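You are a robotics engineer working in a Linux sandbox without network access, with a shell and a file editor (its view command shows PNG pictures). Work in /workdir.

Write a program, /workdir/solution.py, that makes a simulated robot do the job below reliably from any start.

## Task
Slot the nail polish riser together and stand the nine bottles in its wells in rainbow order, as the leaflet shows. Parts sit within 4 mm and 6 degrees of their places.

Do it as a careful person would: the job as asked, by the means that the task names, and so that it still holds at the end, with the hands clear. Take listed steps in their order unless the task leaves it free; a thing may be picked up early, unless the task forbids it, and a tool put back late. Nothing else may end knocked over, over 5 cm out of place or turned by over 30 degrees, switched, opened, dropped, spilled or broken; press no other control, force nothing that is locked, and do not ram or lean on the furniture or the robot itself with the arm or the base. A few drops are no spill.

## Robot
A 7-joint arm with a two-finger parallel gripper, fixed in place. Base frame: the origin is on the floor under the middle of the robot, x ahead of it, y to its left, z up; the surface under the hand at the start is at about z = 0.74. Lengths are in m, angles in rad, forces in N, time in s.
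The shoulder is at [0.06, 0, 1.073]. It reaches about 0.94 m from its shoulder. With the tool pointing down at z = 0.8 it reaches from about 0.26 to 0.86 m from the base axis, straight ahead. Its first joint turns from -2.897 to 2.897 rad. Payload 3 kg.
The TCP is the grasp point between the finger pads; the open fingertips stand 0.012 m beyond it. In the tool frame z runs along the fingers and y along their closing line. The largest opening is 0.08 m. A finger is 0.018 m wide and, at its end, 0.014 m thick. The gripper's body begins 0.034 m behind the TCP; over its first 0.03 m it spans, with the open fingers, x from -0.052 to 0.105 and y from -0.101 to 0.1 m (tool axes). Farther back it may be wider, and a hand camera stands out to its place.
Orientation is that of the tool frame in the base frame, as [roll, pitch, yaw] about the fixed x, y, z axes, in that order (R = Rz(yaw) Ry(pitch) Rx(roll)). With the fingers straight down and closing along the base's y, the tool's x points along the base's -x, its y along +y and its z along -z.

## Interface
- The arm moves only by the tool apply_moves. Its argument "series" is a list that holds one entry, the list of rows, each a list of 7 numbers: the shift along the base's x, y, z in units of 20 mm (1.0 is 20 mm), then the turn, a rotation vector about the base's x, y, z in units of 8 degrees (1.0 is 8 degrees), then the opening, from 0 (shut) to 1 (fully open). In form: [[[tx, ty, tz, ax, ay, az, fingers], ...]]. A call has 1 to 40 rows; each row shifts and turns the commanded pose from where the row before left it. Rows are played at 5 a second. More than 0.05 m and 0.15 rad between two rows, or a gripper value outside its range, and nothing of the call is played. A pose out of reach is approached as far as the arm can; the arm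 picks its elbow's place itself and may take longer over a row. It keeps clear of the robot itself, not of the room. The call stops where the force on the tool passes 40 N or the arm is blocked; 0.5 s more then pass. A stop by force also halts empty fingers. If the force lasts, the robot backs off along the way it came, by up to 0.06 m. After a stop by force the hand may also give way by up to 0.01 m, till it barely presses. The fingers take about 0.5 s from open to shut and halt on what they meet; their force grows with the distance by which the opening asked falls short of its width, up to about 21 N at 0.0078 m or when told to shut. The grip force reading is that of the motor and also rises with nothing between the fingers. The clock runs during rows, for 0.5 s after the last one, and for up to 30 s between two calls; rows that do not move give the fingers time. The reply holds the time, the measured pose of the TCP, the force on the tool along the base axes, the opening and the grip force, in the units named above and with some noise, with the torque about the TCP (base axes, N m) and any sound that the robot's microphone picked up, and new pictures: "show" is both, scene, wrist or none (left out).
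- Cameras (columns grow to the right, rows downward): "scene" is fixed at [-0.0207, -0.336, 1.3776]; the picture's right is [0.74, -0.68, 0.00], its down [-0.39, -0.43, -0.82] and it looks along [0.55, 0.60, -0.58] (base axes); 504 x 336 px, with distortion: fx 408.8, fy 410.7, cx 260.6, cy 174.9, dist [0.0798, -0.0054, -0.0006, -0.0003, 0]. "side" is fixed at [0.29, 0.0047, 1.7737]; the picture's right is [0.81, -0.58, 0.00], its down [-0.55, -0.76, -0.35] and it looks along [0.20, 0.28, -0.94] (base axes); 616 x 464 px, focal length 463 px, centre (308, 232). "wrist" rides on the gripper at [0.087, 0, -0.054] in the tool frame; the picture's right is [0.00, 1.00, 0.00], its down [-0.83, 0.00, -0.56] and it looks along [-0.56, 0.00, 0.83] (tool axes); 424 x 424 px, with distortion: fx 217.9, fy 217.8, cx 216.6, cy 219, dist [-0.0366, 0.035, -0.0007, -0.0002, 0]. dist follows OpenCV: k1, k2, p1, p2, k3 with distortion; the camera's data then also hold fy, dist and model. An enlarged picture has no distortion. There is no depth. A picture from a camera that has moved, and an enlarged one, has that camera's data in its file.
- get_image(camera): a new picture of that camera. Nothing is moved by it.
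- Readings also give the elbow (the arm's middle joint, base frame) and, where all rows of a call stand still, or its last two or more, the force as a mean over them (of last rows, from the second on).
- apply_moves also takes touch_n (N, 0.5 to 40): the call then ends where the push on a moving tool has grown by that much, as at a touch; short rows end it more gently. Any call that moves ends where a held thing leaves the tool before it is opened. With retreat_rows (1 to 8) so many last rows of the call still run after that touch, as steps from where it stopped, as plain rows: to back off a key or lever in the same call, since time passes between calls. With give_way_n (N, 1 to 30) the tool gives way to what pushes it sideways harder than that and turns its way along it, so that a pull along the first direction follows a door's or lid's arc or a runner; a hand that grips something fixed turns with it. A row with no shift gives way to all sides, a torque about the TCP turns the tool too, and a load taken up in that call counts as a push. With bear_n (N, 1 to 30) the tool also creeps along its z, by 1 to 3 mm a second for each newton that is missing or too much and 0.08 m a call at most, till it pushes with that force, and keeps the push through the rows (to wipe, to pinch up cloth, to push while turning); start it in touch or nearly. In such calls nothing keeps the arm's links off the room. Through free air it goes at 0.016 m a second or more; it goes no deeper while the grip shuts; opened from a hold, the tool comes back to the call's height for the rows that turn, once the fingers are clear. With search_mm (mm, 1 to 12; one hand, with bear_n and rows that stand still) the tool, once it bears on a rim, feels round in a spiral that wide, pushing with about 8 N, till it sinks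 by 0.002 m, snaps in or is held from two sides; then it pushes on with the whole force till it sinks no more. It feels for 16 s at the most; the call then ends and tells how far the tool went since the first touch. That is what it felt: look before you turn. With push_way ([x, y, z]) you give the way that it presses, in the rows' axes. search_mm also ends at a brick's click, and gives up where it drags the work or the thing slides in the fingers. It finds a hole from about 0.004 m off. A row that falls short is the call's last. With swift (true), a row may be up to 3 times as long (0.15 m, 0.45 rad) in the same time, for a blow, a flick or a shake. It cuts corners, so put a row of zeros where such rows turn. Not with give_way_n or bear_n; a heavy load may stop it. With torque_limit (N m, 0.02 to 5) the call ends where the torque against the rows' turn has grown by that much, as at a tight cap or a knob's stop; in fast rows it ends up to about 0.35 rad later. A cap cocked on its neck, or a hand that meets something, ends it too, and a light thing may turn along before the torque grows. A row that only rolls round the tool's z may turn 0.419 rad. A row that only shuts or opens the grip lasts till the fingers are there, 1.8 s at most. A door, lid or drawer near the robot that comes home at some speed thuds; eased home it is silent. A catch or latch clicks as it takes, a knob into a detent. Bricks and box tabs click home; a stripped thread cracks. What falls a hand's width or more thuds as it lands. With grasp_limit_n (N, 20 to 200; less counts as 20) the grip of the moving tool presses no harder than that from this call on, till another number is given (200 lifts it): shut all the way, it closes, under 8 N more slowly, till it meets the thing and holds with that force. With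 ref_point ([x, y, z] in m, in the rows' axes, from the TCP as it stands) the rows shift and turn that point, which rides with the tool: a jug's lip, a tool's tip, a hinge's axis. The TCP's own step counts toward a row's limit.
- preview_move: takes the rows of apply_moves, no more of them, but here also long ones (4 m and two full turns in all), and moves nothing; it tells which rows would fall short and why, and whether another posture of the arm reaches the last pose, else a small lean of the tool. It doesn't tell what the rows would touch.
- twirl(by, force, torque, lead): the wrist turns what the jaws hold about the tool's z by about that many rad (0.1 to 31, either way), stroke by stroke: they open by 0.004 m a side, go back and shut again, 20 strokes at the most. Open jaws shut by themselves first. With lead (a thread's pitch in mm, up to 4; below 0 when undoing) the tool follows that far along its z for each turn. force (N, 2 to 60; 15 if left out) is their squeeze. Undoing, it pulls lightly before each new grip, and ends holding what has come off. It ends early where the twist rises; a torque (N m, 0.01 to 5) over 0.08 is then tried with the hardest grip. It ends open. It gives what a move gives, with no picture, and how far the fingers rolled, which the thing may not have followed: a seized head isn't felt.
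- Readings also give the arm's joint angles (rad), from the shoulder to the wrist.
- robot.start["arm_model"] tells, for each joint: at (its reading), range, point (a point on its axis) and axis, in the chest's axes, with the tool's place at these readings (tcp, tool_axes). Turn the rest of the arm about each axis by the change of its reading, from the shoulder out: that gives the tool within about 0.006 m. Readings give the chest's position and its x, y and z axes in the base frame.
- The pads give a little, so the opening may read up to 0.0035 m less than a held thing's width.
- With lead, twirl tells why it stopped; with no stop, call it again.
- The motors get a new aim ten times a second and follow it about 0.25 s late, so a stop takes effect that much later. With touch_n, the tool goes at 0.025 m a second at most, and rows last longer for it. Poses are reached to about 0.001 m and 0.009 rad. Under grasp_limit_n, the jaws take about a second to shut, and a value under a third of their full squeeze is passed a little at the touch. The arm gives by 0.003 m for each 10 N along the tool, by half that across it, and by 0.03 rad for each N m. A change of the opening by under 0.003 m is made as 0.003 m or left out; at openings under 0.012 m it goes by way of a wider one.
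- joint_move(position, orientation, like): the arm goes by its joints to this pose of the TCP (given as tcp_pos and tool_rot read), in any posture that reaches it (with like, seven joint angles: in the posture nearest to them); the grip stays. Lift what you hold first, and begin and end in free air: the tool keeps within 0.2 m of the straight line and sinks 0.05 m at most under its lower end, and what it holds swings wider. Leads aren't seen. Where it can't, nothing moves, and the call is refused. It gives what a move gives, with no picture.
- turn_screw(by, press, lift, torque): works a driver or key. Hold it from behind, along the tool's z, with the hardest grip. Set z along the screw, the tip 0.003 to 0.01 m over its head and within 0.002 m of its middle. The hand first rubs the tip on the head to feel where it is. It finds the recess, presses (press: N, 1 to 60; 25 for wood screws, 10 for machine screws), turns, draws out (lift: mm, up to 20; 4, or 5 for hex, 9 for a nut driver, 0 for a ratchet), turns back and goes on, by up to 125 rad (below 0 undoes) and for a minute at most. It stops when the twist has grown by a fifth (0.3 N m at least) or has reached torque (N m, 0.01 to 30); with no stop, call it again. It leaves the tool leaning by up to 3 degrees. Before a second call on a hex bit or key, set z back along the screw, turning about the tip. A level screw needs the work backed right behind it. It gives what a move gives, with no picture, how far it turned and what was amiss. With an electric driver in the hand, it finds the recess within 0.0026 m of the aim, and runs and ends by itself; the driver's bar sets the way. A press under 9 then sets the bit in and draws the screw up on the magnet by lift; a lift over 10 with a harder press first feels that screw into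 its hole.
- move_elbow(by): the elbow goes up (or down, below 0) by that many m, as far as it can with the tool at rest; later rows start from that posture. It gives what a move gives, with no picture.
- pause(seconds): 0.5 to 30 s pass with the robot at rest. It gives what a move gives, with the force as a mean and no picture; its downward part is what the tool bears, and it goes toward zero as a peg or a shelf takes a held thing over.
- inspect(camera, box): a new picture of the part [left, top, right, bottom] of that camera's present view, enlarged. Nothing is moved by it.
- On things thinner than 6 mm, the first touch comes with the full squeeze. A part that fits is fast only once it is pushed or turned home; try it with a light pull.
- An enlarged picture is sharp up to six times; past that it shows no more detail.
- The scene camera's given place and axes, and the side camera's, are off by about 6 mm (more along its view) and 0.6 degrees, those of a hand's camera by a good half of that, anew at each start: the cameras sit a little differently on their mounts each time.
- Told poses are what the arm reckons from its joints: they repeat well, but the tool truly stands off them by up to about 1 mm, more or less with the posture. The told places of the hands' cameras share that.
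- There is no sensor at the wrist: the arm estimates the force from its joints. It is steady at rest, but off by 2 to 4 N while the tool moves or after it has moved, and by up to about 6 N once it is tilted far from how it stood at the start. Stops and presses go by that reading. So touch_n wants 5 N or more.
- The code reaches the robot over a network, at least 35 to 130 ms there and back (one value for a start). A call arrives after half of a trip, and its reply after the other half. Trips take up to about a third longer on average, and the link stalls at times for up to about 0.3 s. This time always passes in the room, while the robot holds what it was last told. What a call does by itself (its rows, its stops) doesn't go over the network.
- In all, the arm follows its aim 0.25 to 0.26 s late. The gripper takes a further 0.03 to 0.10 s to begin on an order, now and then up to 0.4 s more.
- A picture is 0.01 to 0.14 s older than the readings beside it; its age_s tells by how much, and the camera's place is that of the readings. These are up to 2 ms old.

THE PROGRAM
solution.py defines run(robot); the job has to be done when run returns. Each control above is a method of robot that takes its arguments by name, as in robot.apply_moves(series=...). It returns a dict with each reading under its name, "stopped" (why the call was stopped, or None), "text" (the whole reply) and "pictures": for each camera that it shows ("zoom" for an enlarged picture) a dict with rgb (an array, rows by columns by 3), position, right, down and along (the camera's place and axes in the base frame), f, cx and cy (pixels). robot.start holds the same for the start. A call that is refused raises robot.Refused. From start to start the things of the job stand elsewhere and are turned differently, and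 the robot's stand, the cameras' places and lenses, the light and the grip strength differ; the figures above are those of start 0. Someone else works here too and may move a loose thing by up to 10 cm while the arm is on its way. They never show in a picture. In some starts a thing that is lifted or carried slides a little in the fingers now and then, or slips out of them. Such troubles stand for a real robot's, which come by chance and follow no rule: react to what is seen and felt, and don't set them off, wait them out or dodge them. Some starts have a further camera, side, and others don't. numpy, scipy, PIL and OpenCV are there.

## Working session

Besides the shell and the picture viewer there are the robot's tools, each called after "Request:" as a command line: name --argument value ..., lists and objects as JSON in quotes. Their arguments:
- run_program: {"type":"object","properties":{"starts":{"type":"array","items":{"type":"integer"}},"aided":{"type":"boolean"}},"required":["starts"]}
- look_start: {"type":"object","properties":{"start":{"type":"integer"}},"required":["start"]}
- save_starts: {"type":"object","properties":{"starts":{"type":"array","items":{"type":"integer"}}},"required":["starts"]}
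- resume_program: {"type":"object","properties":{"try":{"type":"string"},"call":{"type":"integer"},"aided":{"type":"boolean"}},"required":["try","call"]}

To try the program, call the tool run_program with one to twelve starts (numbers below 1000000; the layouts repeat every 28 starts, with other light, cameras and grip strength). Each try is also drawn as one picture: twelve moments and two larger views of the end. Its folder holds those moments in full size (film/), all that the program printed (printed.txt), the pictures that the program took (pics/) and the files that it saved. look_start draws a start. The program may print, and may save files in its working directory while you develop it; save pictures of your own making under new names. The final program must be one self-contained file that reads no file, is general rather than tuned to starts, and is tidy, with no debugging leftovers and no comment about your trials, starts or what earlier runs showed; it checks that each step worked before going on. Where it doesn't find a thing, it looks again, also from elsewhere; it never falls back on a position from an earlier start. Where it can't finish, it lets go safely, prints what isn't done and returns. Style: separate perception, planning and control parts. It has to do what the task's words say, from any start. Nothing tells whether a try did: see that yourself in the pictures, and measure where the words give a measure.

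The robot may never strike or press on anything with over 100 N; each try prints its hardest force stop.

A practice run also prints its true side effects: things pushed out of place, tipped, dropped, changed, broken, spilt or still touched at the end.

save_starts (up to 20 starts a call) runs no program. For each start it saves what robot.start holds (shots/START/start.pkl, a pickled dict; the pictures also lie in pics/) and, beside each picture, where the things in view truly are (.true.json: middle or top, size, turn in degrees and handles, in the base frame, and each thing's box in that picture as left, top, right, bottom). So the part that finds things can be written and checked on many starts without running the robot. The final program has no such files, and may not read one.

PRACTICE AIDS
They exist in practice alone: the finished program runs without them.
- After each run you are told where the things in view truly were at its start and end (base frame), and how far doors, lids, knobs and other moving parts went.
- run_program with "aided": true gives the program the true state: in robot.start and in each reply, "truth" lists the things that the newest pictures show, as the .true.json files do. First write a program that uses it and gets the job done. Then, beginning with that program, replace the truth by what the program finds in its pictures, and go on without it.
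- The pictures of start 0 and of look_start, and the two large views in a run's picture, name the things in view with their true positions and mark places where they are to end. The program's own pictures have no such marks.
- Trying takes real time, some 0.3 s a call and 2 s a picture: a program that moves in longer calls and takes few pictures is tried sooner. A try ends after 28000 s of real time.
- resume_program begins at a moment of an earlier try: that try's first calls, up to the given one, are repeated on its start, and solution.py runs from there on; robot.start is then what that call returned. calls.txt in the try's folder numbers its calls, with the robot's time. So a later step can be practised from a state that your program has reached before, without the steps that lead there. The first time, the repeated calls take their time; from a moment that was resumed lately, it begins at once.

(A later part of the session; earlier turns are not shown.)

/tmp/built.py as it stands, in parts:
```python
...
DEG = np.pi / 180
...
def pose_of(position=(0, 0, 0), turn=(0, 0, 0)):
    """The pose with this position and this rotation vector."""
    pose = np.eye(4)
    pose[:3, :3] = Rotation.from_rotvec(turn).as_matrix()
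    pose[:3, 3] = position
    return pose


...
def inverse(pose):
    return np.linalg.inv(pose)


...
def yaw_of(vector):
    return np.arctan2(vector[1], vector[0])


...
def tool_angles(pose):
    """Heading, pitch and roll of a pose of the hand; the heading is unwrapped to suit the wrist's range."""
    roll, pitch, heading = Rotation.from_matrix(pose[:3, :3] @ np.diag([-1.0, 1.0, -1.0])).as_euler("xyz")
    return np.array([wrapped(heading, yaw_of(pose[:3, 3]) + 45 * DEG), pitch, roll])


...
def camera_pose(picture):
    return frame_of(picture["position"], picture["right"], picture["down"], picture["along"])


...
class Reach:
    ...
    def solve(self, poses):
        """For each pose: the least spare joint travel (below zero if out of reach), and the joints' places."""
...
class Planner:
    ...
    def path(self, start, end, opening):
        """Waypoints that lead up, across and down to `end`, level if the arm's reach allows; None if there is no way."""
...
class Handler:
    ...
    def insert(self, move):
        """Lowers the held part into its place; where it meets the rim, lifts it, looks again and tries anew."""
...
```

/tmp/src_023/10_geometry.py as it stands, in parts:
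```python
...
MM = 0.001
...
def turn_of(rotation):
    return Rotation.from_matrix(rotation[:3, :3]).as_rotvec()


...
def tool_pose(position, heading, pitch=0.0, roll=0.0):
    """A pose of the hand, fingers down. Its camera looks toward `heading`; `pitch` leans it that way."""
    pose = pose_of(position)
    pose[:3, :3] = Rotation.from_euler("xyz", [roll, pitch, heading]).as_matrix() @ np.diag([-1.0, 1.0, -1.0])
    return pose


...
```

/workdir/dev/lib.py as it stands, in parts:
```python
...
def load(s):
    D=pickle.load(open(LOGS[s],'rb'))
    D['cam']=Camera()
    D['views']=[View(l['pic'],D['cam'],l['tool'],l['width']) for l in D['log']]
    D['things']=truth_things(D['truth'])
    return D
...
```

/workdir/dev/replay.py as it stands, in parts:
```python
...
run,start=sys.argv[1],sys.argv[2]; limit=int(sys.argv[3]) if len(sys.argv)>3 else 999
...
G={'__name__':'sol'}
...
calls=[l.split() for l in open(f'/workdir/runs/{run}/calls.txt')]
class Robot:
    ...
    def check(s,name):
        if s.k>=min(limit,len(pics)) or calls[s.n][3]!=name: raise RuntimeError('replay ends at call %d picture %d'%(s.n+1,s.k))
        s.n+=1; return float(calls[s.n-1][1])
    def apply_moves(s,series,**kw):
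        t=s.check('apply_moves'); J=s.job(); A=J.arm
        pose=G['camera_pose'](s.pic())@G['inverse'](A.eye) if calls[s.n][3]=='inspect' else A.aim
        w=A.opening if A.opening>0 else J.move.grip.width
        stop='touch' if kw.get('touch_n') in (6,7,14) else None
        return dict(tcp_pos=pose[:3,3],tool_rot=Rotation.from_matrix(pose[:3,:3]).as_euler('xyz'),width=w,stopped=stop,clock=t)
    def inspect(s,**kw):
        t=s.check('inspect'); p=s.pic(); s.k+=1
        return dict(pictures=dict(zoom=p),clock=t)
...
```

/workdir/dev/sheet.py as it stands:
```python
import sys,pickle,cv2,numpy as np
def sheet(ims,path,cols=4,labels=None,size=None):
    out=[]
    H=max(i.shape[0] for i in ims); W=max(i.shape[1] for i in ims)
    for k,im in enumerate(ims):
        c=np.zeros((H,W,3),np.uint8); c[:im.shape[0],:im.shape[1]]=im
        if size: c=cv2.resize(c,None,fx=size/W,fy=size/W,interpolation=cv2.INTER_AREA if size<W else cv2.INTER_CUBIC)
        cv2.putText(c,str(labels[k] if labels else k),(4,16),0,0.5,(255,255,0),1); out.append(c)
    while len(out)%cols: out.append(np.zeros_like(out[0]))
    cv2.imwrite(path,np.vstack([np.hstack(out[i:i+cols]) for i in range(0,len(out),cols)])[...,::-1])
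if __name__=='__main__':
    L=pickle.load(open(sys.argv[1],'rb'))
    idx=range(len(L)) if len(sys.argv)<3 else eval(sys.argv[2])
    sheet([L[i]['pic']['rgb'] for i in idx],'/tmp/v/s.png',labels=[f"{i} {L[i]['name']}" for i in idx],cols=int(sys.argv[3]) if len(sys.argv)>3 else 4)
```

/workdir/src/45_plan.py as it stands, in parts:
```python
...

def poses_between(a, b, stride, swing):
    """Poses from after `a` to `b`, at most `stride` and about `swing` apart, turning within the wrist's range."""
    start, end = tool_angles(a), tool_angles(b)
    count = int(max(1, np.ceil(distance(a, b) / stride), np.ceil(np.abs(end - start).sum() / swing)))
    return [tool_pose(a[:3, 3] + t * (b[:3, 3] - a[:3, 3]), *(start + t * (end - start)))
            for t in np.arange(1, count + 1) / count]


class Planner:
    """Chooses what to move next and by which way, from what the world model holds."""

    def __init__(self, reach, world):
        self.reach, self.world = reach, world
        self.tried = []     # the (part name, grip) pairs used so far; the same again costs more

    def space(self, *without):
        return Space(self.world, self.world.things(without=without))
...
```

View /tmp/v/a.png

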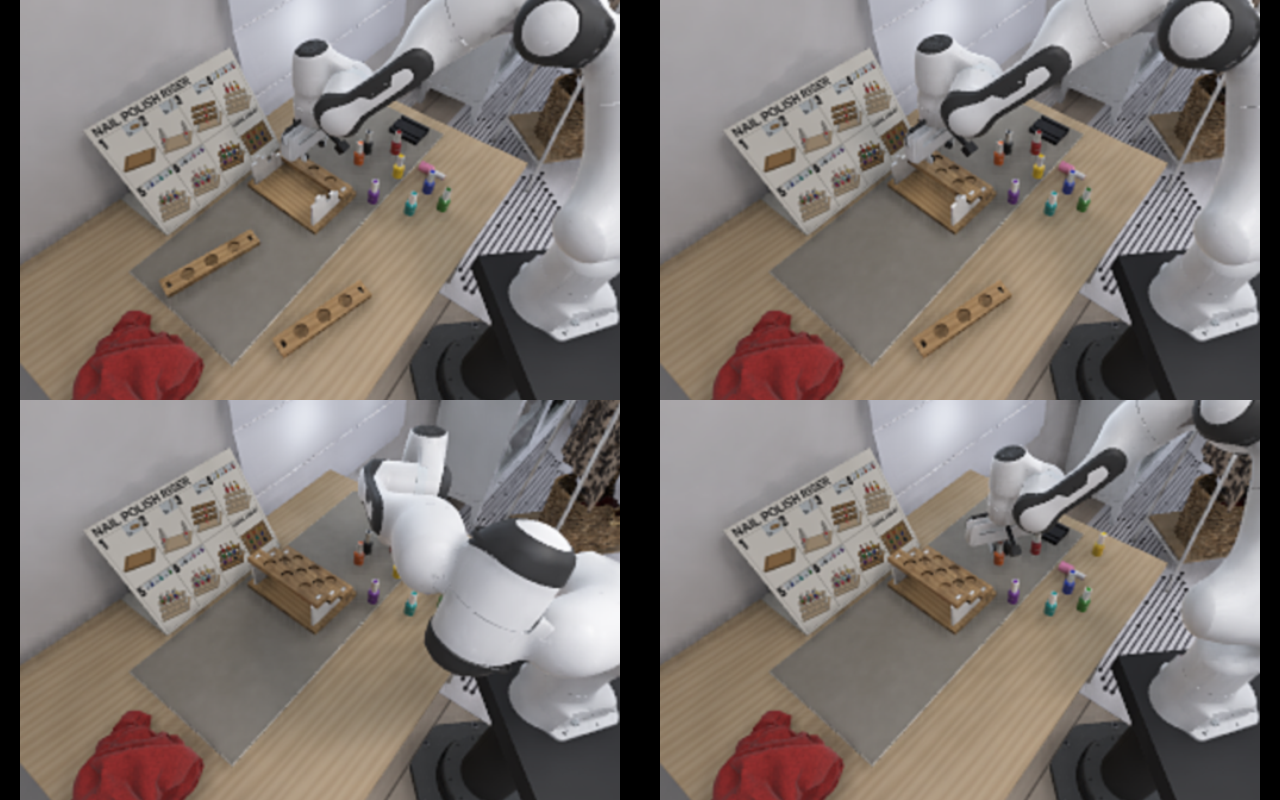

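```bash
cd /workdir; export OMP_NUM_THREADS=1; (python dev/replay.py 025_start129 129 60 >/dev/null 2>&1 &  python dev/replay.py 025_start132 132 50 > /dev/null 2>&1; wait); for s in 129 132; do echo == $s; grep -v "^  File\|^    \|\^\^\|hold True\|riser True" runs/025_start$s/trace.txt | cut -c1-200 | tail -22; done
```

```text
== 129
  60   149 INSPECTED 2 views; base tilt 0.3  | left panel [-0.2  0.4 -1.1 -0.3 -0.2  0. ] | right panel [-0.1  0.7 -0.1  0.   0.1  0.1] 2
  60   149 PICK shelf 2 -> bottom shelf cost 0.1 at [ 0.712 -0.118  0.755] tilt 0 pick [45. -0.  0.] put [-47.   0.   0.] open 62 real 48s
  62   157   measure shelf 2 True m 0.98 n 189 [ 0.9  0.8 -0.2 -0.  -0.1 -0.1] 
  64   162   measure shelf 2 True m 0.97 n 146 [ 0.1  0.2 -0.1  0.2  0.1 -0. ] 
  66   165 PUT shelf 2 -> bottom shelf
  73   177   PRESS 7 height 0.6 [ 0.9 -1.1  0.4 -0.4  0.  -0.1]
  76   180   measure shelf 2 True m 0.96 n 167 [ 0.9 -0.8 -0.1  0.   0.  -0.1] 
  80   187 INSPECTED 2 views; base tilt 0.2  | left panel [ 0.2 -0.  -0.1 -0.4 -0.2  0.1] | right panel [-0.7 -1.2  0.6 -0.5  0.4 -0.1] | bottom shelf [ 0.2 -0.1  0.   0.4  0.  -0.3] 3
  80   187 PICK shelf 1 -> middle shelf cost 0.0 at [ 0.813 -0.173  0.756] tilt 0 pick [31. -0.  0.] put [-47.   0.   0.] open 62 real 53s
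  82   194   measure shelf 1 True m 0.95 n 192 [-0.2 -0.7 -1.4 -0.   0.1 -0. ] 
  84   198   measure shelf 1 True m 0.96 n 146 [-0.   0.1  0.2 -0.1 -0.  -0. ] 
  86   201 PUT shelf 1 -> middle shelf
  93   212   PRESS 7 height 0.7 [ 0.4 -0.1  0.4 -0.4  0.1  0.2]
  96   216   measure shelf 1 True m 0.92 n 167 [ 0.4 -0.1 -0.2 -0.1  0.1  0.2] 
  96   216 PICK shelf 3 -> top shelf cost 0.1 at [ 0.561 -0.007  0.748] tilt 1 pick [30.  0. -1.] put [-47.  -0.   0.] open 62 real 55s
  98   220   measure shelf 3 True m 0.94 n 192 [-0.5 -0.8 -1.5  0.1 -0.3 -0.3] 
 100   224   measure shelf 3 True m 0.95 n 146 [-0.2 -0.2  0.2  0.2 -0.1 -0.1] 
 102   227 PUT shelf 3 -> top shelf
 102   227 Traceback (most recent call last):
RuntimeError: replay ends at call 103 picture 42

 102   227 END real 55s cpu 55s mem 240
== 132
  22    80   measure panel 2 True m 0.82 n 189 [ 0.2  0.2 -0.4  0.3 -0.1 -0. ] 
  24    85   measure panel 2 True m 0.85 n 149 [-0.3 -0.6  0.4 -0.2 -0.   0. ] 
  26    88 PUT panel 2 -> left panel
  33    99   PRESS 7 height 9.4 [-0.2 -2.   7.7 -1.4  0.1 -0.2]
  38   103   PRESS 7 height 9.1 [ 0.3 -1.4  7.7 -1.  -0.2  0. ]
  43   107   PRESS 7 height 10.2 [ 0.2 -7.4  5.2 -3.7  0.2  0. ]
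  48   112   PRESS 7 height 0.6 [ 0.1  0.8  0.3 -0.2  0.1  0.1]
  51   115   measure panel 2 True m 0.83 n 174 [ 0.3  0.7 -0.   0.   0.   0. ] 
  55   122 INSPECTED 2 views; base tilt 0.3  | left panel [ 0.3  0.2 -0.6 -0.4 -0.4  0.1] 1
  55   122 PICK panel 1 -> right panel cost 1.1 at [0.556 0.317 0.801] tilt 0 pick [ 45. -15.  -0.] put [117. -15.   0.] open 24 real 43s
  57   130   measure panel 1 True m 0.81 n 147 [-0.2  0.2 -0.2  0.1  0.4  0.2] 
  59   135   measure panel 1 True m 0.81 n 123 [-0.5 -0.   0.2  0.1  0.3  0.2] 
  61   138 PUT panel 1 -> right panel
  68   149   PRESS 7 height 0.6 [ 0.2 -0.3  0.4  0.1  0.1  0.1]
  71   152   measure panel 1 True m 0.84 n 146 [ 0.4 -0.1  0.2  0.2 -0.  -0.1] 
  75   159 INSPECTED 2 views; base tilt 0.2  | left panel [ 0.2  0.8 -0.9  0.1 -0.1  0.1] | right panel [ 0.5 -0.6 -0.2 -0.3 -0.1 -0.2] 2
  75   159 PICK shelf 3 -> bottom shelf cost 0.0 at [-0.032  0.591  0.749] tilt 0 pick [105.   0.  -0.] put [26. -0.  0.] open 62 real 51s
  77   169   measure shelf 3 True m 0.94 n 199 [-0.3  0.7 -2.  -0.  -0.3 -0.2] 
  78   174 Traceback (most recent call last):
RuntimeError: replay ends at call 79 picture 33

  78   174 END real 51s cpu 51s mem 235
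```

```bash
cd /workdir; python - <<'EOF'
s=open('dev/replay.py').read()
s=s.replace("""        return dict(tcp_pos""","""        if calls[s.n][3]=='pause': stop,w='slipped',0.0
        s.last=dict(tcp_pos=pose[:3,3],tool_rot=Rotation.from_matrix(pose[:3,:3]).as_euler('xyz'),width=w,stopped=None,clock=t)
        if os.environ.get('V'): print(s.n,len(series[0]),'rows ->',A.aim[:3,3].round(3),(G['tool_angles'](A.aim)/G['DEG']).round(),'bearing %.0f'%np.degrees(np.arctan2(A.aim[1,3],A.aim[0,3])),'spare',J.planner.reach.solve([A.aim])[0].round(2),flush=True)
        return dict(tcp_pos""")
s=s.replace("    def inspect(s","    def pause(s,**kw):\n        s.check('pause'); return s.last\n    def inspect(s")
open('dev/replay.py','w').write(s)
EOF
export OMP_NUM_THREADS=1; V=1 python dev/replay.py 025_start129 129 60 2>&1 | grep "rows ->" | tail -32;  grep -v "^  File\|^    \|\^\^\|hold True\|riser True" runs/025_start129/trace.txt | cut -c1-200 | tail -16
python - <<'EOF'
import sys; sys.path.insert(0,'/workdir/dev')
from lib import *
import json
st=pickle.load(open('/workdir/shots/129/start.pkl','rb'))
pose=pose_of(st['tcp_pos'],Rotation.from_euler('xyz',st['tool_rot']).as_rotvec()); eye=inverse(pose)@camera_pose(st['pictures']['wrist'])
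fs=sorted(glob.glob('/workdir/runs/025_start129/pics/*_zoom.json'))
for f in fs[49:62]:
    t=camera_pose(json.load(open(f)))@inverse(eye); print(f[-13:],t[:3,3].round(3),(tool_angles(t)/DEG).round(),round(yaw_of(t[:3,3])/DEG))
EOF
```

```text
74 3 rows -> [ 0.547 -0.41   0.793] [-47.  -0.   0.] bearing -37 spare [0.9]
75 5 rows -> [ 0.547 -0.41   0.873] [-47.  -0.   0.] bearing -37 spare [1.06]
77 18 rows -> [ 0.546 -0.385  1.063] [13. 15.  0.] bearing -35 spare [0.97]
79 12 rows -> [ 0.572 -0.413  1.063] [73. 15.  0.] bearing -36 spare [1.07]
81 17 rows -> [ 0.813 -0.173  0.845] [31. -0.  0.] bearing -12 spare [0.43]
83 12 rows -> [ 0.814 -0.173  0.763] [31. -0.  0.] bearing -12 spare [0.36]
85 3 rows -> [ 0.813 -0.173  0.763] [31. -0.  0.] bearing -12 spare [0.36]
86 3 rows -> [ 0.813 -0.173  0.788] [31. -0.  0.] bearing -12 spare [0.39]
87 16 rows -> [ 0.582 -0.376  0.903] [-47.   0.   0.] bearing -33 spare [1.09]
89 7 rows -> [ 0.582 -0.376  0.857] [-47.  -1.   1.] bearing -33 spare [1.02]
91 2 rows -> [ 0.582 -0.376  0.849] [-47.  -1.   0.] bearing -33 spare [1.01]
92 10 rows -> [ 0.582 -0.376  0.825] [-47.  -1.   0.] bearing -33 spare [0.96]
94 3 rows -> [ 0.582 -0.376  0.829] [-47.  -1.   0.] bearing -33 spare [0.96]
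95 5 rows -> [ 0.582 -0.376  0.909] [-47.  -1.   0.] bearing -33 spare [1.1]
97 15 rows -> [ 0.561 -0.007  0.837] [30.  0. -1.] bearing -1 spare [0.56]
99 11 rows -> [ 0.561 -0.008  0.755] [29. -0. -0.] bearing -1 spare [0.61]
101 3 rows -> [ 0.561 -0.008  0.755] [29. -0. -0.] bearing -1 spare [0.61]
102 3 rows -> [ 0.561 -0.008  0.78 ] [29. -0. -0.] bearing -1 spare [0.58]
104 14 rows -> [ 0.527 -0.042  1.034] [44. 15. -0.] bearing -5 spare [0.71]
106 16 rows -> [0.527 0.025 1.034] [-46.  15.   0.] bearing 3 spare [0.71]
108 12 rows -> [ 0.531 -0.008  0.915] [-1. 10.  0.] bearing -1 spare [0.6]
110 10 rows -> [ 0.543 -0.018  0.837] [30. -0.  1.] bearing -2 spare [0.5]
112 11 rows -> [ 0.543 -0.019  0.754] [30. -0.  1.] bearing -2 spare [0.55]
114 3 rows -> [ 0.543 -0.018  0.754] [30. -0.  1.] bearing -2 spare [0.55]
115 3 rows -> [ 0.543 -0.018  0.779] [30. -0.  1.] bearing -2 spare [0.53]
116 17 rows -> [ 0.605 -0.327  0.933] [-47.   0.   0.] bearing -28 spare [1.09]
118 8 rows -> [ 0.605 -0.327  0.881] [-47.   0.   1.] bearing -28 spare [1.07]
120 2 rows -> [ 0.605 -0.327  0.874] [-47.   0.   1.] bearing -28 spare [1.07]
121 10 rows -> [ 0.605 -0.327  0.849] [-47.   0.   1.] bearing -28 spare [1.02]
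123 3 rows -> [ 0.605 -0.328  0.853] [-46.   0.   1.] bearing -28 spare [1.03]
124 5 rows -> [ 0.605 -0.328  0.933] [-46.   0.   1.] bearing -28 spare [1.09]
126 12 rows -> [ 0.293 -0.501  0.896] [-60.   0.   0.] bearing -60 spare [0.75]
 100   224   measure shelf 3 True m 0.95 n 146 [-0.2 -0.2  0.2  0.2 -0.1 -0.1] 
 102   227    stop: slipped w 0.0 F None
 102   227 SETBACK slipped
 107   237 find -> missing []
 109   244   measure shelf 3 True m 0.92 n 205 [ 0.1  0.3  1.1 -0.3 -0.2 -0. ] 
 109   244 PICK shelf 3 -> top shelf cost 0.3 at [ 0.56  -0.008  0.746] tilt 1 pick [30. -0.  1.] put [-47.   0.   0.] open 62 real 56s
 111   248   measure shelf 3 True m 0.93 n 210 [-0.2 -0.6  0.3 -0.3  0.1 -0. ] 
 113   252   measure shelf 3 True m 0.90 n 156 [-0.  -0.2  0.4 -0.3  0.   0. ] 
 115   255 PUT shelf 3 -> top shelf
 122   267   PRESS 7 height 0.4 [ 0.8 -0.  -0.  -0.1 -0.2  0.1]
 125   270   measure shelf 3 True m 0.93 n 178 [ 0.3 -0.2 -0.2 -0.  -0.1  0. ] 
 125   270 PICK red -> red cost 0.1 at [ 0.293 -0.501  0.787] tilt 0 pick [-60.   0.   0.] put [-47.  -0.   0.] open 34 real 58s
 126   273 Traceback (most recent call last):
RuntimeError: replay ends at call 127 picture 51

 126   273 END real 58s cpu 58s mem 234
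146_zoom.json [ 0.6  -0.33  0.85] [-46.   0.   1.] -28
149_zoom.json [ 0.6  -0.33  0.93] [-46.   0.   1.] -28
153_zoom.json [ 0.3  -0.41  0.9 ] [-53.   0.  -0.] -53
155_zoom.json [ 0.3  -0.41  0.82] [-53.   0.  -0.] -53
170_zoom.json [ 0.55 -0.39  1.06] [14. 15. -0.] -35
172_zoom.json [ 0.57 -0.41  1.06] [73. 15. -0.] -36
175_zoom.json [ 0.11 -0.48  0.89] [-135.   -0.   -0.] -77
177_zoom.json [ 0.11 -0.48  0.82] [-135.   -0.   -0.] -77
181_zoom.json [ 0.11 -0.48  0.89] [-135.   -0.   -0.] -77
183_zoom.json [ 0.41 -0.47  0.9 ] [-79.   0.   0.] -49
186_zoom.json [ 0.41 -0.47  0.82] [-79.   0.  -0.] -49
190_zoom.json [ 0.62 -0.34  0.99] [-32.   1.  -1.] -29
192_zoom.json [ 0.62 -0.34  0.93] [-31.   1.  -1.] -29
```

```bash
cd /workdir; cp -r src /tmp/src_025; cat src/10_geometry.py > solution.py; python - <<'EOF' >> solution.py
s=open('/workdir/src/45_plan.py').read()
i=s.index('def poses_between'); j=s.index('class Planner'); print(s[i:j])
EOF
cat >> solution.py <<'EOF'
def run(robot):
    np.set_printoptions(precision=3,suppress=True,linewidth=200)
    S=dict()
    def note(tag,r):
        S['pose']=pose_of(r["tcp_pos"], Rotation.from_euler("xyz", r["tool_rot"]).as_rotvec()); S['r']=r
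        print(tag,r['clock'],np.array(r['tcp_pos']),(tool_angles(S['pose'])/DEG).round(),'q',np.array(r['joint angles']),'elbow',np.array(r['elbow']),r['stopped'])
    def go(end,tag):
        a=S['pose']; rows=[]
        for p in poses_between(a,end,40*MM,.13)+[end]:
            rows.append([*map(float,(p[:3,3]-a[:3,3])/.02),*map(float,turn_of(p[:3,:3]@a[:3,:3].T)/(8*DEG)),.425]); a=p
        r=robot.apply_moves(series=[rows]); note(tag,r); return r
    print(list(robot.start))
    r=robot.pause(seconds=.5); note('start',r)
    here=S['pose']
    end=tool_pose((.293,-.501,.933),-60*DEG)
    r=go(end,'red'); print(r['text'])
    r=robot.pause(seconds=1); note('pause',r)
    r=robot.move_elbow(by=.3); note('elbow',r); print(r['text'])
    r=robot.move_elbow(by=.3); note('elbow',r)
    go(here,'back'); go(end,'red')
    go(tool_pose((.11,-.48,.93),-135*DEG),'park')
    for k in range(3):
        go(tool_pose((.56,-.0,.93),30*DEG),'shelf'); go(here,'back'); go(end,'red')
EOF
```

```text
(no output)
```

Request:
resume_program --try "025_start129" --call 125

```text
start 129: the program ran to its end; ended at 309 s after 17 calls; force stops 0; side effects: none; picture: runs/027_start129/film.png
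truly, at the start (base frame, m): riser base middle [0.584, -0.376, 0.756], turned 133.0 degrees; stepped side panel middle [0.245, -0.557, 0.803], turned -135.0 degrees; stepped side panel middle [0.211, -0.591, 0.803], turned -135.0 degrees; riser shelf middle [0.562, -0.008, 0.748], turned -151.0 degrees; riser shelf middle [0.713, -0.119, 0.756], turned -135.0 degrees; riser shelf middle [0.815, -0.173, 0.756], turned 31.0 degrees; polish bottle middle [0.294, -0.501, 0.787], turned -154.0 degrees; polish bottle middle [0.41, -0.47, 0.787], turned -125.0 degrees; polish bottle middle [0.307, -0.407, 0.787], turned -13.0 degrees; polish bottle middle [0.21, -0.284, 0.779], turned -142.0 degrees; polish bottle middle [0.301, -0.281, 0.779], turned -134.0 degrees; polish bottle middle [0.234, -0.348, 0.779], turned 64.0 degrees; polish bottle middle [0.394, -0.325, 0.787], turned 124.0 degrees; polish bottle middle [0.207, -0.404, 0.755], turned -135.0 degrees; polish bottle middle [0.378, -0.511, 0.787], turned -135.0 degrees; panel holder middle [0.235, -0.581, 0.756], turned -135.0 degrees
truly, at the end (base frame, m): riser base middle [0.584, -0.376, 0.756], turned 133.0 degrees; stepped side panel middle [0.511, -0.3, 0.804], turned -47.0 degrees; stepped side panel middle [0.656, -0.453, 0.804], turned -47.0 degrees; riser shelf middle [0.62, -0.343, 0.846], turned 133.0 degrees; riser shelf middle [0.547, -0.411, 0.786], turned 133.0 degrees; riser shelf middle [0.583, -0.377, 0.816], turned -47.0 degrees; polish bottle middle [0.294, -0.501, 0.787], turned -154.0 degrees; polish bottle middle [0.41, -0.47, 0.787], turned -125.0 degrees; polish bottle middle [0.307, -0.407, 0.787], turned -13.0 degrees; polish bottle middle [0.21, -0.284, 0.779], turned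 -142.0 degrees; polish bottle middle [0.301, -0.281, 0.779], turned -134.0 degrees; polish bottle middle [0.234, -0.348, 0.779], turned 64.0 degrees; polish bottle middle [0.394, -0.325, 0.787], turned 123.0 degrees; polish bottle middle [0.207, -0.404, 0.755], turned -135.0 degrees; polish bottle middle [0.378, -0.511, 0.787], turned -135.0 degrees; panel holder middle [0.234, -0.582, 0.756], turned -135.0 degrees
729]
chest axes: [[1.0, 0.0, 0.0], [0.0, 1.0, 0.0], [0.0, 0.0, 1.0]]
pause 275.0 [ 0.345 -0.473  0.933] [-58.   0.   0.] q [-2.859 -1.152  1.599  2.101  1.218  1.344 -0.766] elbow [0.361 0.002 1.199] None
elbow 275.9 [ 0.345 -0.472  0.934] [-58.   0.   0.] q [-2.859 -1.129  1.606  2.101  1.201  1.328 -0.759] elbow [0.358 0.001 1.206] None
clock: 275.9
tcp_pos: [0.3449, -0.4722, 0.9339]
tool_rot: [3.138, 0.0, 2.136]
wrist_force: [-0.9, -1.6, 0.6]
moment: [0.32, -0.17, -0.25]
width: 0.034
grasp_force: 0.0
joint angles: [-2.859, -1.129, 1.606, 2.101, 1.201, 1.328, -0.759]
elbow: [0.358, 0.0009, 1.206]
out of reach, approached as far as the arm can: row 1
chest position: [0.0, -0.0001, 1.0729]
chest axes: [[1.0, 0.0, 0.0], [0.0, 1.0, 0.0], [0.0, 0.0, 1.0]]
elbow 276.8 [ 0.345 -0.472  0.934] [-58.   0.   0.] q [-2.859 -1.129  1.606  2.101  1.203  1.328 -0.761] elbow [0.359 0.001 1.205] None
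back 279.4 [ 0.605 -0.326  0.932] [-47.   0.   1.] q [-2.611 -1.175  1.698  1.78   1.211  1.382 -0.375] elbow [0.356 0.079 1.185] None
red 281.7 [ 0.345 -0.472  0.932] [-58.   0.   1.] q [-2.861 -1.194  1.581  2.096  1.25   1.386 -0.777] elbow [0.365 0.002 1.189] None
park 282.5 [ 0.335 -0.472  0.932] [-61.  -0.   0.] q [-2.857 -1.127  1.602  2.126  1.206  1.319 -0.717] elbow [0.358 0.001 1.206] None
shelf 286.1 [0.559 0.    0.93 ] [30.  0. -0.] q [-1.684 -1.094  1.557  2.283  1.185  1.276 -1.293] elbow [0.173 0.269 1.219] None
back 289.2 [ 0.604 -0.328  0.932] [-47.   0.   1.] q [-2.609 -1.208  1.676  1.782  1.248  1.405 -0.391] elbow [0.359 0.081 1.177] None
red 291.4 [ 0.345 -0.472  0.933] [-58.  -0.   0.] q [-2.859 -1.141  1.6    2.101  1.213  1.337 -0.766] elbow [0.36  0.001 1.202] None
shelf 294.8 [0.561 0.    0.93 ] [30.  0. -0.] q [-1.686 -1.114  1.553  2.278  1.201  1.29  -1.302] elbow [0.175 0.272 1.214] None
back 297.9 [ 0.605 -0.328  0.932] [-47.   0.   1.] q [-2.611 -1.222  1.665  1.772  1.255  1.426 -0.389] elbow [0.36  0.08  1.174] None
red 300.1 [ 0.342 -0.473  0.933] [-58.  -0.   0.] q [-2.859 -1.19   1.58   2.103  1.253  1.375 -0.784] elbow [0.365 0.002 1.19 ] None
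shelf 303.8 [0.56  0.001 0.93 ] [30.  0. -0.] q [-1.684 -1.182  1.534  2.278  1.241  1.344 -1.307] elbow [0.175 0.28  1.196] None
back 306.8 [ 0.606 -0.328  0.932] [-46.   0.   1.] q [-2.606 -1.26   1.639  1.773  1.295  1.454 -0.405] elbow [0.362 0.083 1.164] None
red 309.1 [ 0.344 -0.473  0.933] [-58.   0.   0.] q [-2.859 -1.192  1.58   2.098  1.246  1.379 -0.778] elbow [0.365 0.003 1.189] None
```

```bash
cd /workdir; cp /tmp/src_025/../src_025/10_geometry.py /dev/null; head -22 runs/027_start129/printed.txt | cut -c1-220; ls runs | tail -3; python - <<'EOF'
import cv2,glob,numpy as np
fs=sorted(glob.glob('runs/027_start129/film/*')); print(fs)
EOF
cat solution.py | tail -28
```

```text
['stopped', 'text', 'clock', 'tcp_pos', 'tool_rot', 'wrist_force', 'moment', 'width', 'grasp_force', 'joint angles', 'elbow', 'chest position', 'chest axes', '1.00 times; it has an f, cx and cy of its own', 'pictures', '
start 271.0 [ 0.605 -0.327  0.932] [-46.   0.   1.] q [-2.698 -0.867  1.943  1.806  0.916  1.145 -0.269] elbow [0.328 0.042 1.255] None
red 273.4 [ 0.345 -0.473  0.933] [-58.   0.   0.] q [-2.859 -1.152  1.599  2.101  1.22   1.346 -0.768] elbow [0.361 0.002 1.199] None
clock: 273.4
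tcp_pos: [0.3446, -0.4727, 0.9329]
tool_rot: [3.136, 0.0, 2.138]
wrist_force: [0.2, 0.3, -0.4]
moment: [0.13, -0.03, -0.19]
width: 0.034
grasp_force: 0.1
joint angles: [-2.859, -1.152, 1.599, 2.101, 1.22, 1.346, -0.768]
elbow: [0.3612, 0.002, 1.199]
out of reach, approached as far as the arm can: row 8 (row 8: joint 1 at its end (1 is at the shoulder); short by 0.019 m and 0.017 rad)
joints allow a turn about the tool's z of: [2.793, -2.793]
chest position: [0.0, -0.0001, 1.0729]
chest axes: [[1.0, 0.0, 0.0], [0.0, 1.0, 0.0], [0.0, 0.0, 1.0]]
pause 275.0 [ 0.345 -0.473  0.933] [-58.   0.   0.] q [-2.859 -1.152  1.599  2.101  1.218  1.344 -0.766] elbow [0.361 0.002 1.199] None
elbow 275.9 [ 0.345 -0.472  0.934] [-58.   0.   0.] q [-2.859 -1.129  1.606  2.101  1.201  1.328 -0.759] elbow [0.358 0.001 1.206] None
clock: 275.9
tcp_pos: [0.3449, -0.4722, 0.9339]
tool_rot: [3.138, 0.0, 2.136]
wrist_force: [-0.9, -1.6, 0.6]
025_start134
025_start144
027_start129
['runs/027_start129/film/00_0s.png', 'runs/027_start129/film/01_22s.png', 'runs/027_start129/film/02_36s.png', 'runs/027_start129/film/03_87s.png', 'runs/027_start129/film/04_101s.png', 'runs/027_start129/film/05_126s.png', 'runs/027_start129/film/06_146s.png', 'runs/027_start129/film/07_180s.png', 'runs/027_start129/film/08_205s.png', 'runs/027_start129/film/09_244s.png', 'runs/027_start129/film/10_273s.png', 'runs/027_start129/film/11_309s.png']
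    return [tool_pose(a[:3, 3] + t * (b[:3, 3] - a[:3, 3]), *(start + t * (end - start)))
            for t in np.arange(1, count + 1) / count]



def run(robot):
    np.set_printoptions(precision=3,suppress=True,linewidth=200)
    S=dict()
    def note(tag,r):
        S['pose']=pose_of(r["tcp_pos"], Rotation.from_euler("xyz", r["tool_rot"]).as_rotvec()); S['r']=r
        print(tag,r['clock'],np.array(r['tcp_pos']),(tool_angles(S['pose'])/DEG).round(),'q',np.array(r['joint angles']),'elbow',np.array(r['elbow']),r['stopped'])
    def go(end,tag):
        a=S['pose']; rows=[]
        for p in poses_between(a,end,40*MM,.13)+[end]:
            rows.append([*map(float,(p[:3,3]-a[:3,3])/.02),*map(float,turn_of(p[:3,:3]@a[:3,:3].T)/(8*DEG)),.425]); a=p
        r=robot.apply_moves(series=[rows]); note(tag,r); return r
    print(list(robot.start))
    r=robot.pause(seconds=.5); note('start',r)
    here=S['pose']
    end=tool_pose((.293,-.501,.933),-60*DEG)
    r=go(end,'red'); print(r['text'])
    r=robot.pause(seconds=1); note('pause',r)
    r=robot.move_elbow(by=.3); note('elbow',r); print(r['text'])
    r=robot.move_elbow(by=.3); note('elbow',r)
    go(here,'back'); go(end,'red')
    go(tool_pose((.11,-.48,.93),-135*DEG),'park')
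    for k in range(3):
        go(tool_pose((.56,-.0,.93),30*DEG),'shelf'); go(here,'back'); go(end,'red')
```

```bash
cd /workdir; python - <<'EOF'
s=open('solution.py').read()
i=s.index("    print(list(robot.start))")
s=s[:i]+'''    r=robot.pause(seconds=.5); note('start',r)
    here=S['pose']
    end=tool_pose((.293,-.501,.933),-60*DEG)
    up=tool_pose((.5,-.27,1.08),-46*DEG)
    r=go(up,'up')
    b=yaw_of(up[:3,3])
    try:
        r=robot.joint_move(position=r['tcp_pos'],orientation=r['tool_rot'],like=[float(x) for x in (b,.3,0,1.9,0,1.1,b+46*DEG)]); note('joint',r); print(r['text'][:900])
    except robot.Refused as e: print('refused',e)
    go(end,'red'); go(here,'back')
    def P(x,y,z,h,p=0): return tool_pose((x,y,z),h*DEG,p*DEG)
    for k in range(2):
      for p in (P(.561,-.007,.95,30),P(.527,-.042,1.034,44,15),P(.527,.025,1.034,-46,15),P(.531,-.008,1.034,-1,10),P(.531,-.008,.915,-1,10),P(.543,-.018,.915,30),P(.543,-.018,.837,30),P(.543,-.018,.933,30),P(.605,-.327,.933,-47)):
        go(p,'  ')
'''
open('solution.py','w').write(s)
EOF
```

```text
(no output)
```

Request:
resume_program --try "025_start129" --call 125

```text
start 129: the program ran to its end; ended at 319 s after 23 calls; force stops 0; side effects: none; picture: runs/028_start129/film.png
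truly, at the start (base frame, m): riser base middle [0.584, -0.376, 0.756], turned 133.0 degrees; stepped side panel middle [0.245, -0.557, 0.803], turned -135.0 degrees; stepped side panel middle [0.211, -0.591, 0.803], turned -135.0 degrees; riser shelf middle [0.562, -0.008, 0.748], turned -151.0 degrees; riser shelf middle [0.713, -0.119, 0.756], turned -135.0 degrees; riser shelf middle [0.815, -0.173, 0.756], turned 31.0 degrees; polish bottle middle [0.294, -0.501, 0.787], turned -154.0 degrees; polish bottle middle [0.41, -0.47, 0.787], turned -125.0 degrees; polish bottle middle [0.307, -0.407, 0.787], turned -13.0 degrees; polish bottle middle [0.21, -0.284, 0.779], turned -142.0 degrees; polish bottle middle [0.301, -0.281, 0.779], turned -134.0 degrees; polish bottle middle [0.234, -0.348, 0.779], turned 64.0 degrees; polish bottle middle [0.394, -0.325, 0.787], turned 124.0 degrees; polish bottle middle [0.207, -0.404, 0.755], turned -135.0 degrees; polish bottle middle [0.378, -0.511, 0.787], turned -135.0 degrees; panel holder middle [0.235, -0.581, 0.756], turned -135.0 degrees
truly, at the end (base frame, m): riser base middle [0.584, -0.376, 0.756], turned 133.0 degrees; stepped side panel middle [0.511, -0.3, 0.804], turned -47.0 degrees; stepped side panel middle [0.656, -0.453, 0.804], turned -47.0 degrees; riser shelf middle [0.62, -0.343, 0.846], turned 133.0 degrees; riser shelf middle [0.547, -0.411, 0.786], turned 133.0 degrees; riser shelf middle [0.583, -0.377, 0.816], turned -47.0 degrees; polish bottle middle [0.294, -0.501, 0.787], turned -154.0 degrees; polish bottle middle [0.41, -0.47, 0.787], turned -125.0 degrees; polish bottle middle [0.307, -0.407, 0.787], turned -13.0 degrees; polish bottle middle [0.21, -0.284, 0.779], turned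 -142.0 degrees; polish bottle middle [0.301, -0.281, 0.779], turned -134.0 degrees; polish bottle middle [0.234, -0.348, 0.779], turned 64.0 degrees; polish bottle middle [0.394, -0.325, 0.787], turned 123.0 degrees; polish bottle middle [0.207, -0.404, 0.755], turned -135.0 degrees; polish bottle middle [0.378, -0.511, 0.787], turned -135.0 degrees; beige felt board middle [0.566, -0.368, 0.744], turned -135.0 degrees
0.327  0.932] [-46.   0.   1.] q [-0.487  0.419 -0.061  1.868  0.054  0.855  0.23 ] elbow [ 0.238 -0.1    1.328] None
   284.3 [ 0.561 -0.007  0.95 ] [30. -0. -0.] q [-0.255  0.037  0.243  2.368 -0.014  0.735 -0.527] elbow [ 0.154 -0.004  1.386] None
   285.9 [ 0.526 -0.043  1.034] [44. 15. -0.] q [-0.258 -0.093  0.229  2.248 -0.178  1.175 -0.71 ] elbow [0.114 0.005 1.395] None
   289.3 [0.527 0.024 1.034] [-46.  15.  -0.] q [-0.26  -0.096  0.243  2.248  0.22   1.185  0.677] elbow [0.113 0.006 1.395] None
   291.5 [ 0.531 -0.007  1.034] [-1. 10.  0.] q [-0.237 -0.091  0.216  2.241  0.026  1.164 -0.023] elbow [0.114 0.005 1.395] None
   292.9 [ 0.531 -0.008  0.915] [-1. 10. -0.] q [-0.227  0.101  0.209  2.358 -0.031  0.857  0.023] elbow [ 0.173 -0.008  1.379] None
   294.8 [ 0.543 -0.018  0.915] [30.  0. -0.] q [-0.258  0.063  0.218  2.449 -0.028  0.632 -0.541] elbow [ 0.161 -0.008  1.383] None
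   296.0 [ 0.543 -0.018  0.837] [30. -0.  0.] q [-0.316  0.265  0.258  2.45  -0.145  0.44  -0.457] elbow [ 0.219 -0.03   1.357] None
   297.4 [ 0.543 -0.018  0.933] [30. -0. -0.] q [-0.339  0.023  0.3    2.44  -0.014  0.679 -0.55 ] elbow [ 0.149 -0.006  1.387] None
   300.4 [ 0.605 -0.327  0.933] [-47.  -0.  -0.] q [-0.501  0.415 -0.042  1.869  0.023  0.855  0.264] elbow [ 0.236 -0.101  1.329] None
   303.3 [ 0.561 -0.007  0.95 ] [30.  0. -0.] q [-0.279  0.038  0.265  2.367 -0.019  0.735 -0.524] elbow [ 0.154 -0.004  1.386] None
   304.9 [ 0.527 -0.042  1.034] [44. 15.  0.] q [-0.279 -0.091  0.251  2.244 -0.178  1.176 -0.714] elbow [0.114 0.006 1.395] None
   308.3 [0.527 0.026 1.034] [-46.  15.  -0.] q [-0.279 -0.094  0.262  2.246  0.225  1.185  0.677] elbow [0.114 0.007 1.395] None
   310.5 [ 0.531 -0.008  1.034] [-1. 10.  0.] q [-0.257 -0.093  0.234  2.243  0.026  1.159 -0.023] elbow [0.114 0.006 1.395] None
   311.9 [ 0.531 -0.008  0.915] [-1. 10. -0.] q [-0.244  0.103  0.229  2.354 -0.035  0.864  0.026] elbow [ 0.173 -0.009  1.379] None
   313.9 [ 0.543 -0.018  0.915] [30.  0. -0.] q [-0.278  0.063  0.237  2.449 -0.026  0.63  -0.541] elbow [ 0.162 -0.009  1.383] None
   315.0 [ 0.543 -0.018  0.837] [30. -0.  0.] q [-0.356  0.267  0.295  2.452 -0.166  0.442 -0.442] elbow [ 0.218 -0.033  1.357] None
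   316.4 [ 0.543 -0.017  0.933] [30.  0.  0.] q [-0.38   0.024  0.344  2.44  -0.016  0.681 -0.545] elbow [ 0.15  -0.006  1.387] None
   319.4 [ 0.606 -0.328  0.933] [-47.   0.  -0.] q [-0.531  0.421 -0.01   1.861 -0.002  0.864  0.276] elbow [ 0.236 -0.104  1.328] None
```

```bash
cd /workdir; cat $(ls -d runs/*_start129 | tail -1)/printed.txt | cut -c1-200
```

```text
start 270.9 [ 0.605 -0.327  0.932] [-46.   0.   1.] q [-2.698 -0.867  1.943  1.806  0.916  1.145 -0.269] elbow [0.328 0.042 1.255] None
up 272.7 [ 0.5   -0.271  1.079] [-46.  -0.   0.] q [-2.098 -0.674  1.33   2.119  0.684  1.286 -0.255] elbow [0.221 0.117 1.332] None
joint 276.0 [ 0.5   -0.27   1.079] [-46.  -0.  -0.] q [-0.572 -0.098  0.021  2.161  0.003  1.079  0.248] elbow [ 0.104 -0.026  1.396] None
clock: 276.0
tcp_pos: [0.5002, -0.2704, 1.0791]
tool_rot: [-3.141, 0.0, 2.341]
wrist_force: [-1.8, -2.3, 1.7]
moment: [0.25, -0.21, -0.08]
width: 0.034
grasp_force: 0.2
joint angles: [-0.572, -0.098, 0.021, 2.161, 0.003, 1.079, 0.248]
elbow: [0.1041, -0.026, 1.3961]
chest position: [0.0, -0.0001, 1.0729]
chest axes: [[1.0, 0.0, 0.0], [0.0, 1.0, 0.0], [0.0, 0.0, 1.0]]
red 278.6 [ 0.293 -0.501  0.934] [-60.   0.   0.] q [-0.859  0.206 -0.281  2.196  0.087  0.75  -0.148] elbow [ 0.136 -0.123  1.366] None
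back 281.2 [ 0.605 -0.327  0.932] [-46.   0.   1.] q [-0.487  0.419 -0.061  1.868  0.054  0.855  0.23 ] elbow [ 0.238 -0.1    1.328] None
   284.3 [ 0.561 -0.007  0.95 ] [30. -0. -0.] q [-0.255  0.037  0.243  2.368 -0.014  0.735 -0.527] elbow [ 0.154 -0.004  1.386] None
   285.9 [ 0.526 -0.043  1.034] [44. 15. -0.] q [-0.258 -0.093  0.229  2.248 -0.178  1.175 -0.71 ] elbow [0.114 0.005 1.395] None
   289.3 [0.527 0.024 1.034] [-46.  15.  -0.] q [-0.26  -0.096  0.243  2.248  0.22   1.185  0.677] elbow [0.113 0.006 1.395] None
   291.5 [ 0.531 -0.007  1.034] [-1. 10.  0.] q [-0.237 -0.091  0.216  2.241  0.026  1.164 -0.023] elbow [0.114 0.005 1.395] None
   292.9 [ 0.531 -0.008  0.915] [-1. 10. -0.] q [-0.227  0.101  0.209  2.358 -0.031  0.857  0.023] elbow [ 0.173 -0.008  1.379] None
   294.8 [ 0.543 -0.018  0.915] [30.  0. -0.] q [-0.258  0.063  0.218  2.449 -0.028  0.632 -0.541] elbow [ 0.161 -0.008  1.383] None
   296.0 [ 0.543 -0.018  0.837] [30. -0.  0.] q [-0.316  0.265  0.258  2.45  -0.145  0.44  -0.457] elbow [ 0.219 -0.03   1.357] None
   297.4 [ 0.543 -0.018  0.933] [30. -0. -0.] q [-0.339  0.023  0.3    2.44  -0.014  0.679 -0.55 ] elbow [ 0.149 -0.006  1.387] None
   300.4 [ 0.605 -0.327  0.933] [-47.  -0.  -0.] q [-0.501  0.415 -0.042  1.869  0.023  0.855  0.264] elbow [ 0.236 -0.101  1.329] None
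   303.3 [ 0.561 -0.007  0.95 ] [30.  0. -0.] q [-0.279  0.038  0.265  2.367 -0.019  0.735 -0.524] elbow [ 0.154 -0.004  1.386] None
   304.9 [ 0.527 -0.042  1.034] [44. 15.  0.] q [-0.279 -0.091  0.251  2.244 -0.178  1.176 -0.714] elbow [0.114 0.006 1.395] None
   308.3 [0.527 0.026 1.034] [-46.  15.  -0.] q [-0.279 -0.094  0.262  2.246  0.225  1.185  0.677] elbow [0.114 0.007 1.395] None
   310.5 [ 0.531 -0.008  1.034] [-1. 10.  0.] q [-0.257 -0.093  0.234  2.243  0.026  1.159 -0.023] elbow [0.114 0.006 1.395] None
   311.9 [ 0.531 -0.008  0.915] [-1. 10. -0.] q [-0.244  0.103  0.229  2.354 -0.035  0.864  0.026] elbow [ 0.173 -0.009  1.379] None
   313.9 [ 0.543 -0.018  0.915] [30.  0. -0.] q [-0.278  0.063  0.237  2.449 -0.026  0.63  -0.541] elbow [ 0.162 -0.009  1.383] None
   315.0 [ 0.543 -0.018  0.837] [30. -0.  0.] q [-0.356  0.267  0.295  2.452 -0.166  0.442 -0.442] elbow [ 0.218 -0.033  1.357] None
   316.4 [ 0.543 -0.017  0.933] [30.  0.  0.] q [-0.38   0.024  0.344  2.44  -0.016  0.681 -0.545] elbow [ 0.15  -0.006  1.387] None
   319.4 [ 0.606 -0.328  0.933] [-47.   0.  -0.] q [-0.531  0.421 -0.01   1.861 -0.002  0.864  0.276] elbow [ 0.236 -0.104  1.328] None
```

```bash
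cd /workdir; python - <<'EOF'
s=open('solution.py').read()
i=s.index("    r=robot.pause(seconds=.5); note('start',r)")
s=s[:i]+'''    r=robot.pause(seconds=.5); note('start',r)
    def P(x,y,z,h,p=0): return tool_pose((x,y,z),h*DEG,p*DEG)
    for k in range(2):
      for p in (P(.561,-.007,.909,30),P(.561,-.007,.79,30),P(.561,-.007,.9,30),P(.561,-.007,1.034,30),P(.527,-.042,1.034,44,15),P(.527,.025,1.034,-46,15),P(.531,-.008,1.034,-1,10),P(.531,-.008,.915,-1,10),P(.543,-.018,.915,30),P(.543,-.018,.79,30),P(.543,-.018,.933,30),P(.605,-.327,.933,-47)):
        go(p,'  ')
'''
open('solution.py','w').write(s)
EOF
```

```text
(no output)
```

Request:
resume_program --try "025_start129" --call 96

```text
start 129: the program ran to its end; ended at 265 s after 25 calls; force stops 0; side effects: none; picture: runs/029_start129/film.png
truly, at the start (base frame, m): riser base middle [0.584, -0.376, 0.756], turned 133.0 degrees; stepped side panel middle [0.245, -0.557, 0.803], turned -135.0 degrees; stepped side panel middle [0.211, -0.591, 0.803], turned -135.0 degrees; riser shelf middle [0.562, -0.008, 0.748], turned -151.0 degrees; riser shelf middle [0.713, -0.119, 0.756], turned -135.0 degrees; riser shelf middle [0.815, -0.173, 0.756], turned 31.0 degrees; polish bottle middle [0.294, -0.501, 0.787], turned -154.0 degrees; polish bottle middle [0.41, -0.47, 0.787], turned -125.0 degrees; polish bottle middle [0.307, -0.407, 0.787], turned -13.0 degrees; polish bottle middle [0.21, -0.284, 0.779], turned -142.0 degrees; polish bottle middle [0.301, -0.281, 0.779], turned -134.0 degrees; polish bottle middle [0.234, -0.348, 0.779], turned 64.0 degrees; polish bottle middle [0.394, -0.325, 0.787], turned 124.0 degrees; polish bottle middle [0.207, -0.404,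 0.755], turned -135.0 degrees; polish bottle middle [0.378, -0.511, 0.787], turned -135.0 degrees; panel holder middle [0.235, -0.581, 0.756], turned -135.0 degrees
truly, at the end (base frame, m): riser base middle [0.584, -0.376, 0.756], turned 133.0 degrees; stepped side panel middle [0.511, -0.3, 0.804], turned -47.0 degrees; stepped side panel middle [0.656, -0.453, 0.804], turned -47.0 degrees; riser shelf middle [0.562, -0.008, 0.748], turned -151.0 degrees; riser shelf middle [0.548, -0.411, 0.786], turned 133.0 degrees; riser shelf middle [0.583, -0.377, 0.816], turned -47.0 degrees; polish bottle middle [0.294, -0.501, 0.787], turned -154.0 degrees; polish bottle middle [0.41, -0.47, 0.787], turned -125.0 degrees; polish bottle middle [0.307, -0.407, 0.787], turned -13.0 degrees; polish bottle middle [0.21, -0.284, 0.779], turned -142.0 degrees; polish bottle middle [0.301, -0.281, 0.779], turned -134.0 degrees; polish bottle middle [0.234, -0.348, 0.779], turned 64.0 degrees; polish bottle middle [0.394, -0.325, 0.787], turned 123.0 degrees; polish bottle middle [0.207, -0.404, 0.755], turned -135.0 degrees; polish bottle middle [0.378, -0.511, 0.787], turned -135.0 degrees; beige felt board middle [0.566, -0.368, 0.744], turned -135.0 degrees
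 None
   229.3 [0.526 0.025 1.034] [-46.  15.  -0.] q [-1.998  0.229  2.028  2.258 -0.012  1.159  0.869] elbow [ 0.112 -0.064  1.389] None
   231.5 [ 0.531 -0.009  1.034] [-1. 10.  0.] q [-1.922  0.25   1.953  2.236 -0.23   1.189  0.183] elbow [ 0.115 -0.071  1.387] None
   232.9 [ 0.531 -0.008  0.914] [-1. 10. -0.] q [-1.965 -0.276  1.948  2.349  0.328  0.895 -0.244] elbow [0.175 0.077 1.369] None
   234.8 [ 0.544 -0.018  0.915] [30.  0. -0.] q [-1.99  -0.169  1.97   2.44   0.246  0.653 -0.731] elbow [0.164 0.046 1.379] None
   236.4 [ 0.542 -0.018  0.79 ] [30.  0.  0.] q [-2.349 -0.543  2.421  2.375  0.831  0.483 -1.143] elbow [0.251 0.116 1.311] None
   238.0 [ 0.543 -0.018  0.933] [30. -0. -0.] q [-1.792 -0.12   1.763  2.44   0.192  0.682 -0.707] elbow [0.151 0.034 1.385] None
   241.0 [ 0.606 -0.327  0.933] [-47.   0.   0.] q [-2.763 -0.761  2.058  1.813  0.771  1.066 -0.185] elbow [0.315 0.023 1.275] None
   244.0 [ 0.561 -0.007  0.909] [30.  0. -0.] q [-2.033 -0.276  2.037  2.375  0.394  0.679 -0.819] elbow [0.18  0.076 1.367] None
   245.3 [ 0.56  -0.007  0.79 ] [30. -0.  0.] q [-2.356 -0.572  2.435  2.32   0.808  0.508 -1.103] elbow [0.256 0.12  1.305] None
   246.7 [ 0.561 -0.007  0.9  ] [30.  0.  0.] q [-2.066 -0.302  2.073  2.372  0.438  0.67  -0.846] elbow [0.186 0.082 1.363] None
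   248.4 [ 0.561 -0.007  1.034] [30. -0.  0.] q [-1.93   0.26   1.957  2.274 -0.284  0.986 -0.321] elbow [ 0.114 -0.075  1.386] None
   250.0 [ 0.527 -0.042  1.034] [44. 15.  0.] q [-1.922  0.246  1.951  2.231 -0.417  1.244 -0.522] elbow [ 0.116 -0.071  1.387] None
   253.4 [0.527 0.026 1.034] [-46.  15.  -0.] q [-2.047  0.202  2.073  2.255  0.019  1.161  0.845] elbow [ 0.113 -0.055  1.391] None
   255.6 [ 0.531 -0.009  1.034] [-1. 10.  0.] q [-1.984  0.211  2.009  2.234 -0.195  1.183  0.15 ] elbow [ 0.115 -0.059  1.389] None
   257.0 [ 0.531 -0.008  0.915] [-1. 10.  0.] q [-2.021 -0.243  2.004  2.347  0.284  0.89  -0.206] elbow [0.175 0.066 1.372] None
   259.0 [ 0.543 -0.018  0.915] [30.  0. -0.] q [-2.044 -0.15   2.021  2.442  0.216  0.648 -0.712] elbow [0.164 0.04  1.38 ] None
   260.6 [ 0.542 -0.018  0.79 ] [30. -0.  0.] q [-2.377 -0.531  2.447  2.381  0.813  0.466 -1.136] elbow [0.251 0.11  1.313] None
   262.1 [ 0.543 -0.019  0.933] [30.  0. -0.] q [-1.88  -0.093  1.85   2.435  0.136  0.686 -0.663] elbow [0.151 0.025 1.386] None
   265.1 [ 0.605 -0.326  0.933] [-47.   0.   0.] q [-2.756 -0.757  2.051  1.822  0.775  1.061 -0.187] elbow [0.314 0.024 1.276] None
```

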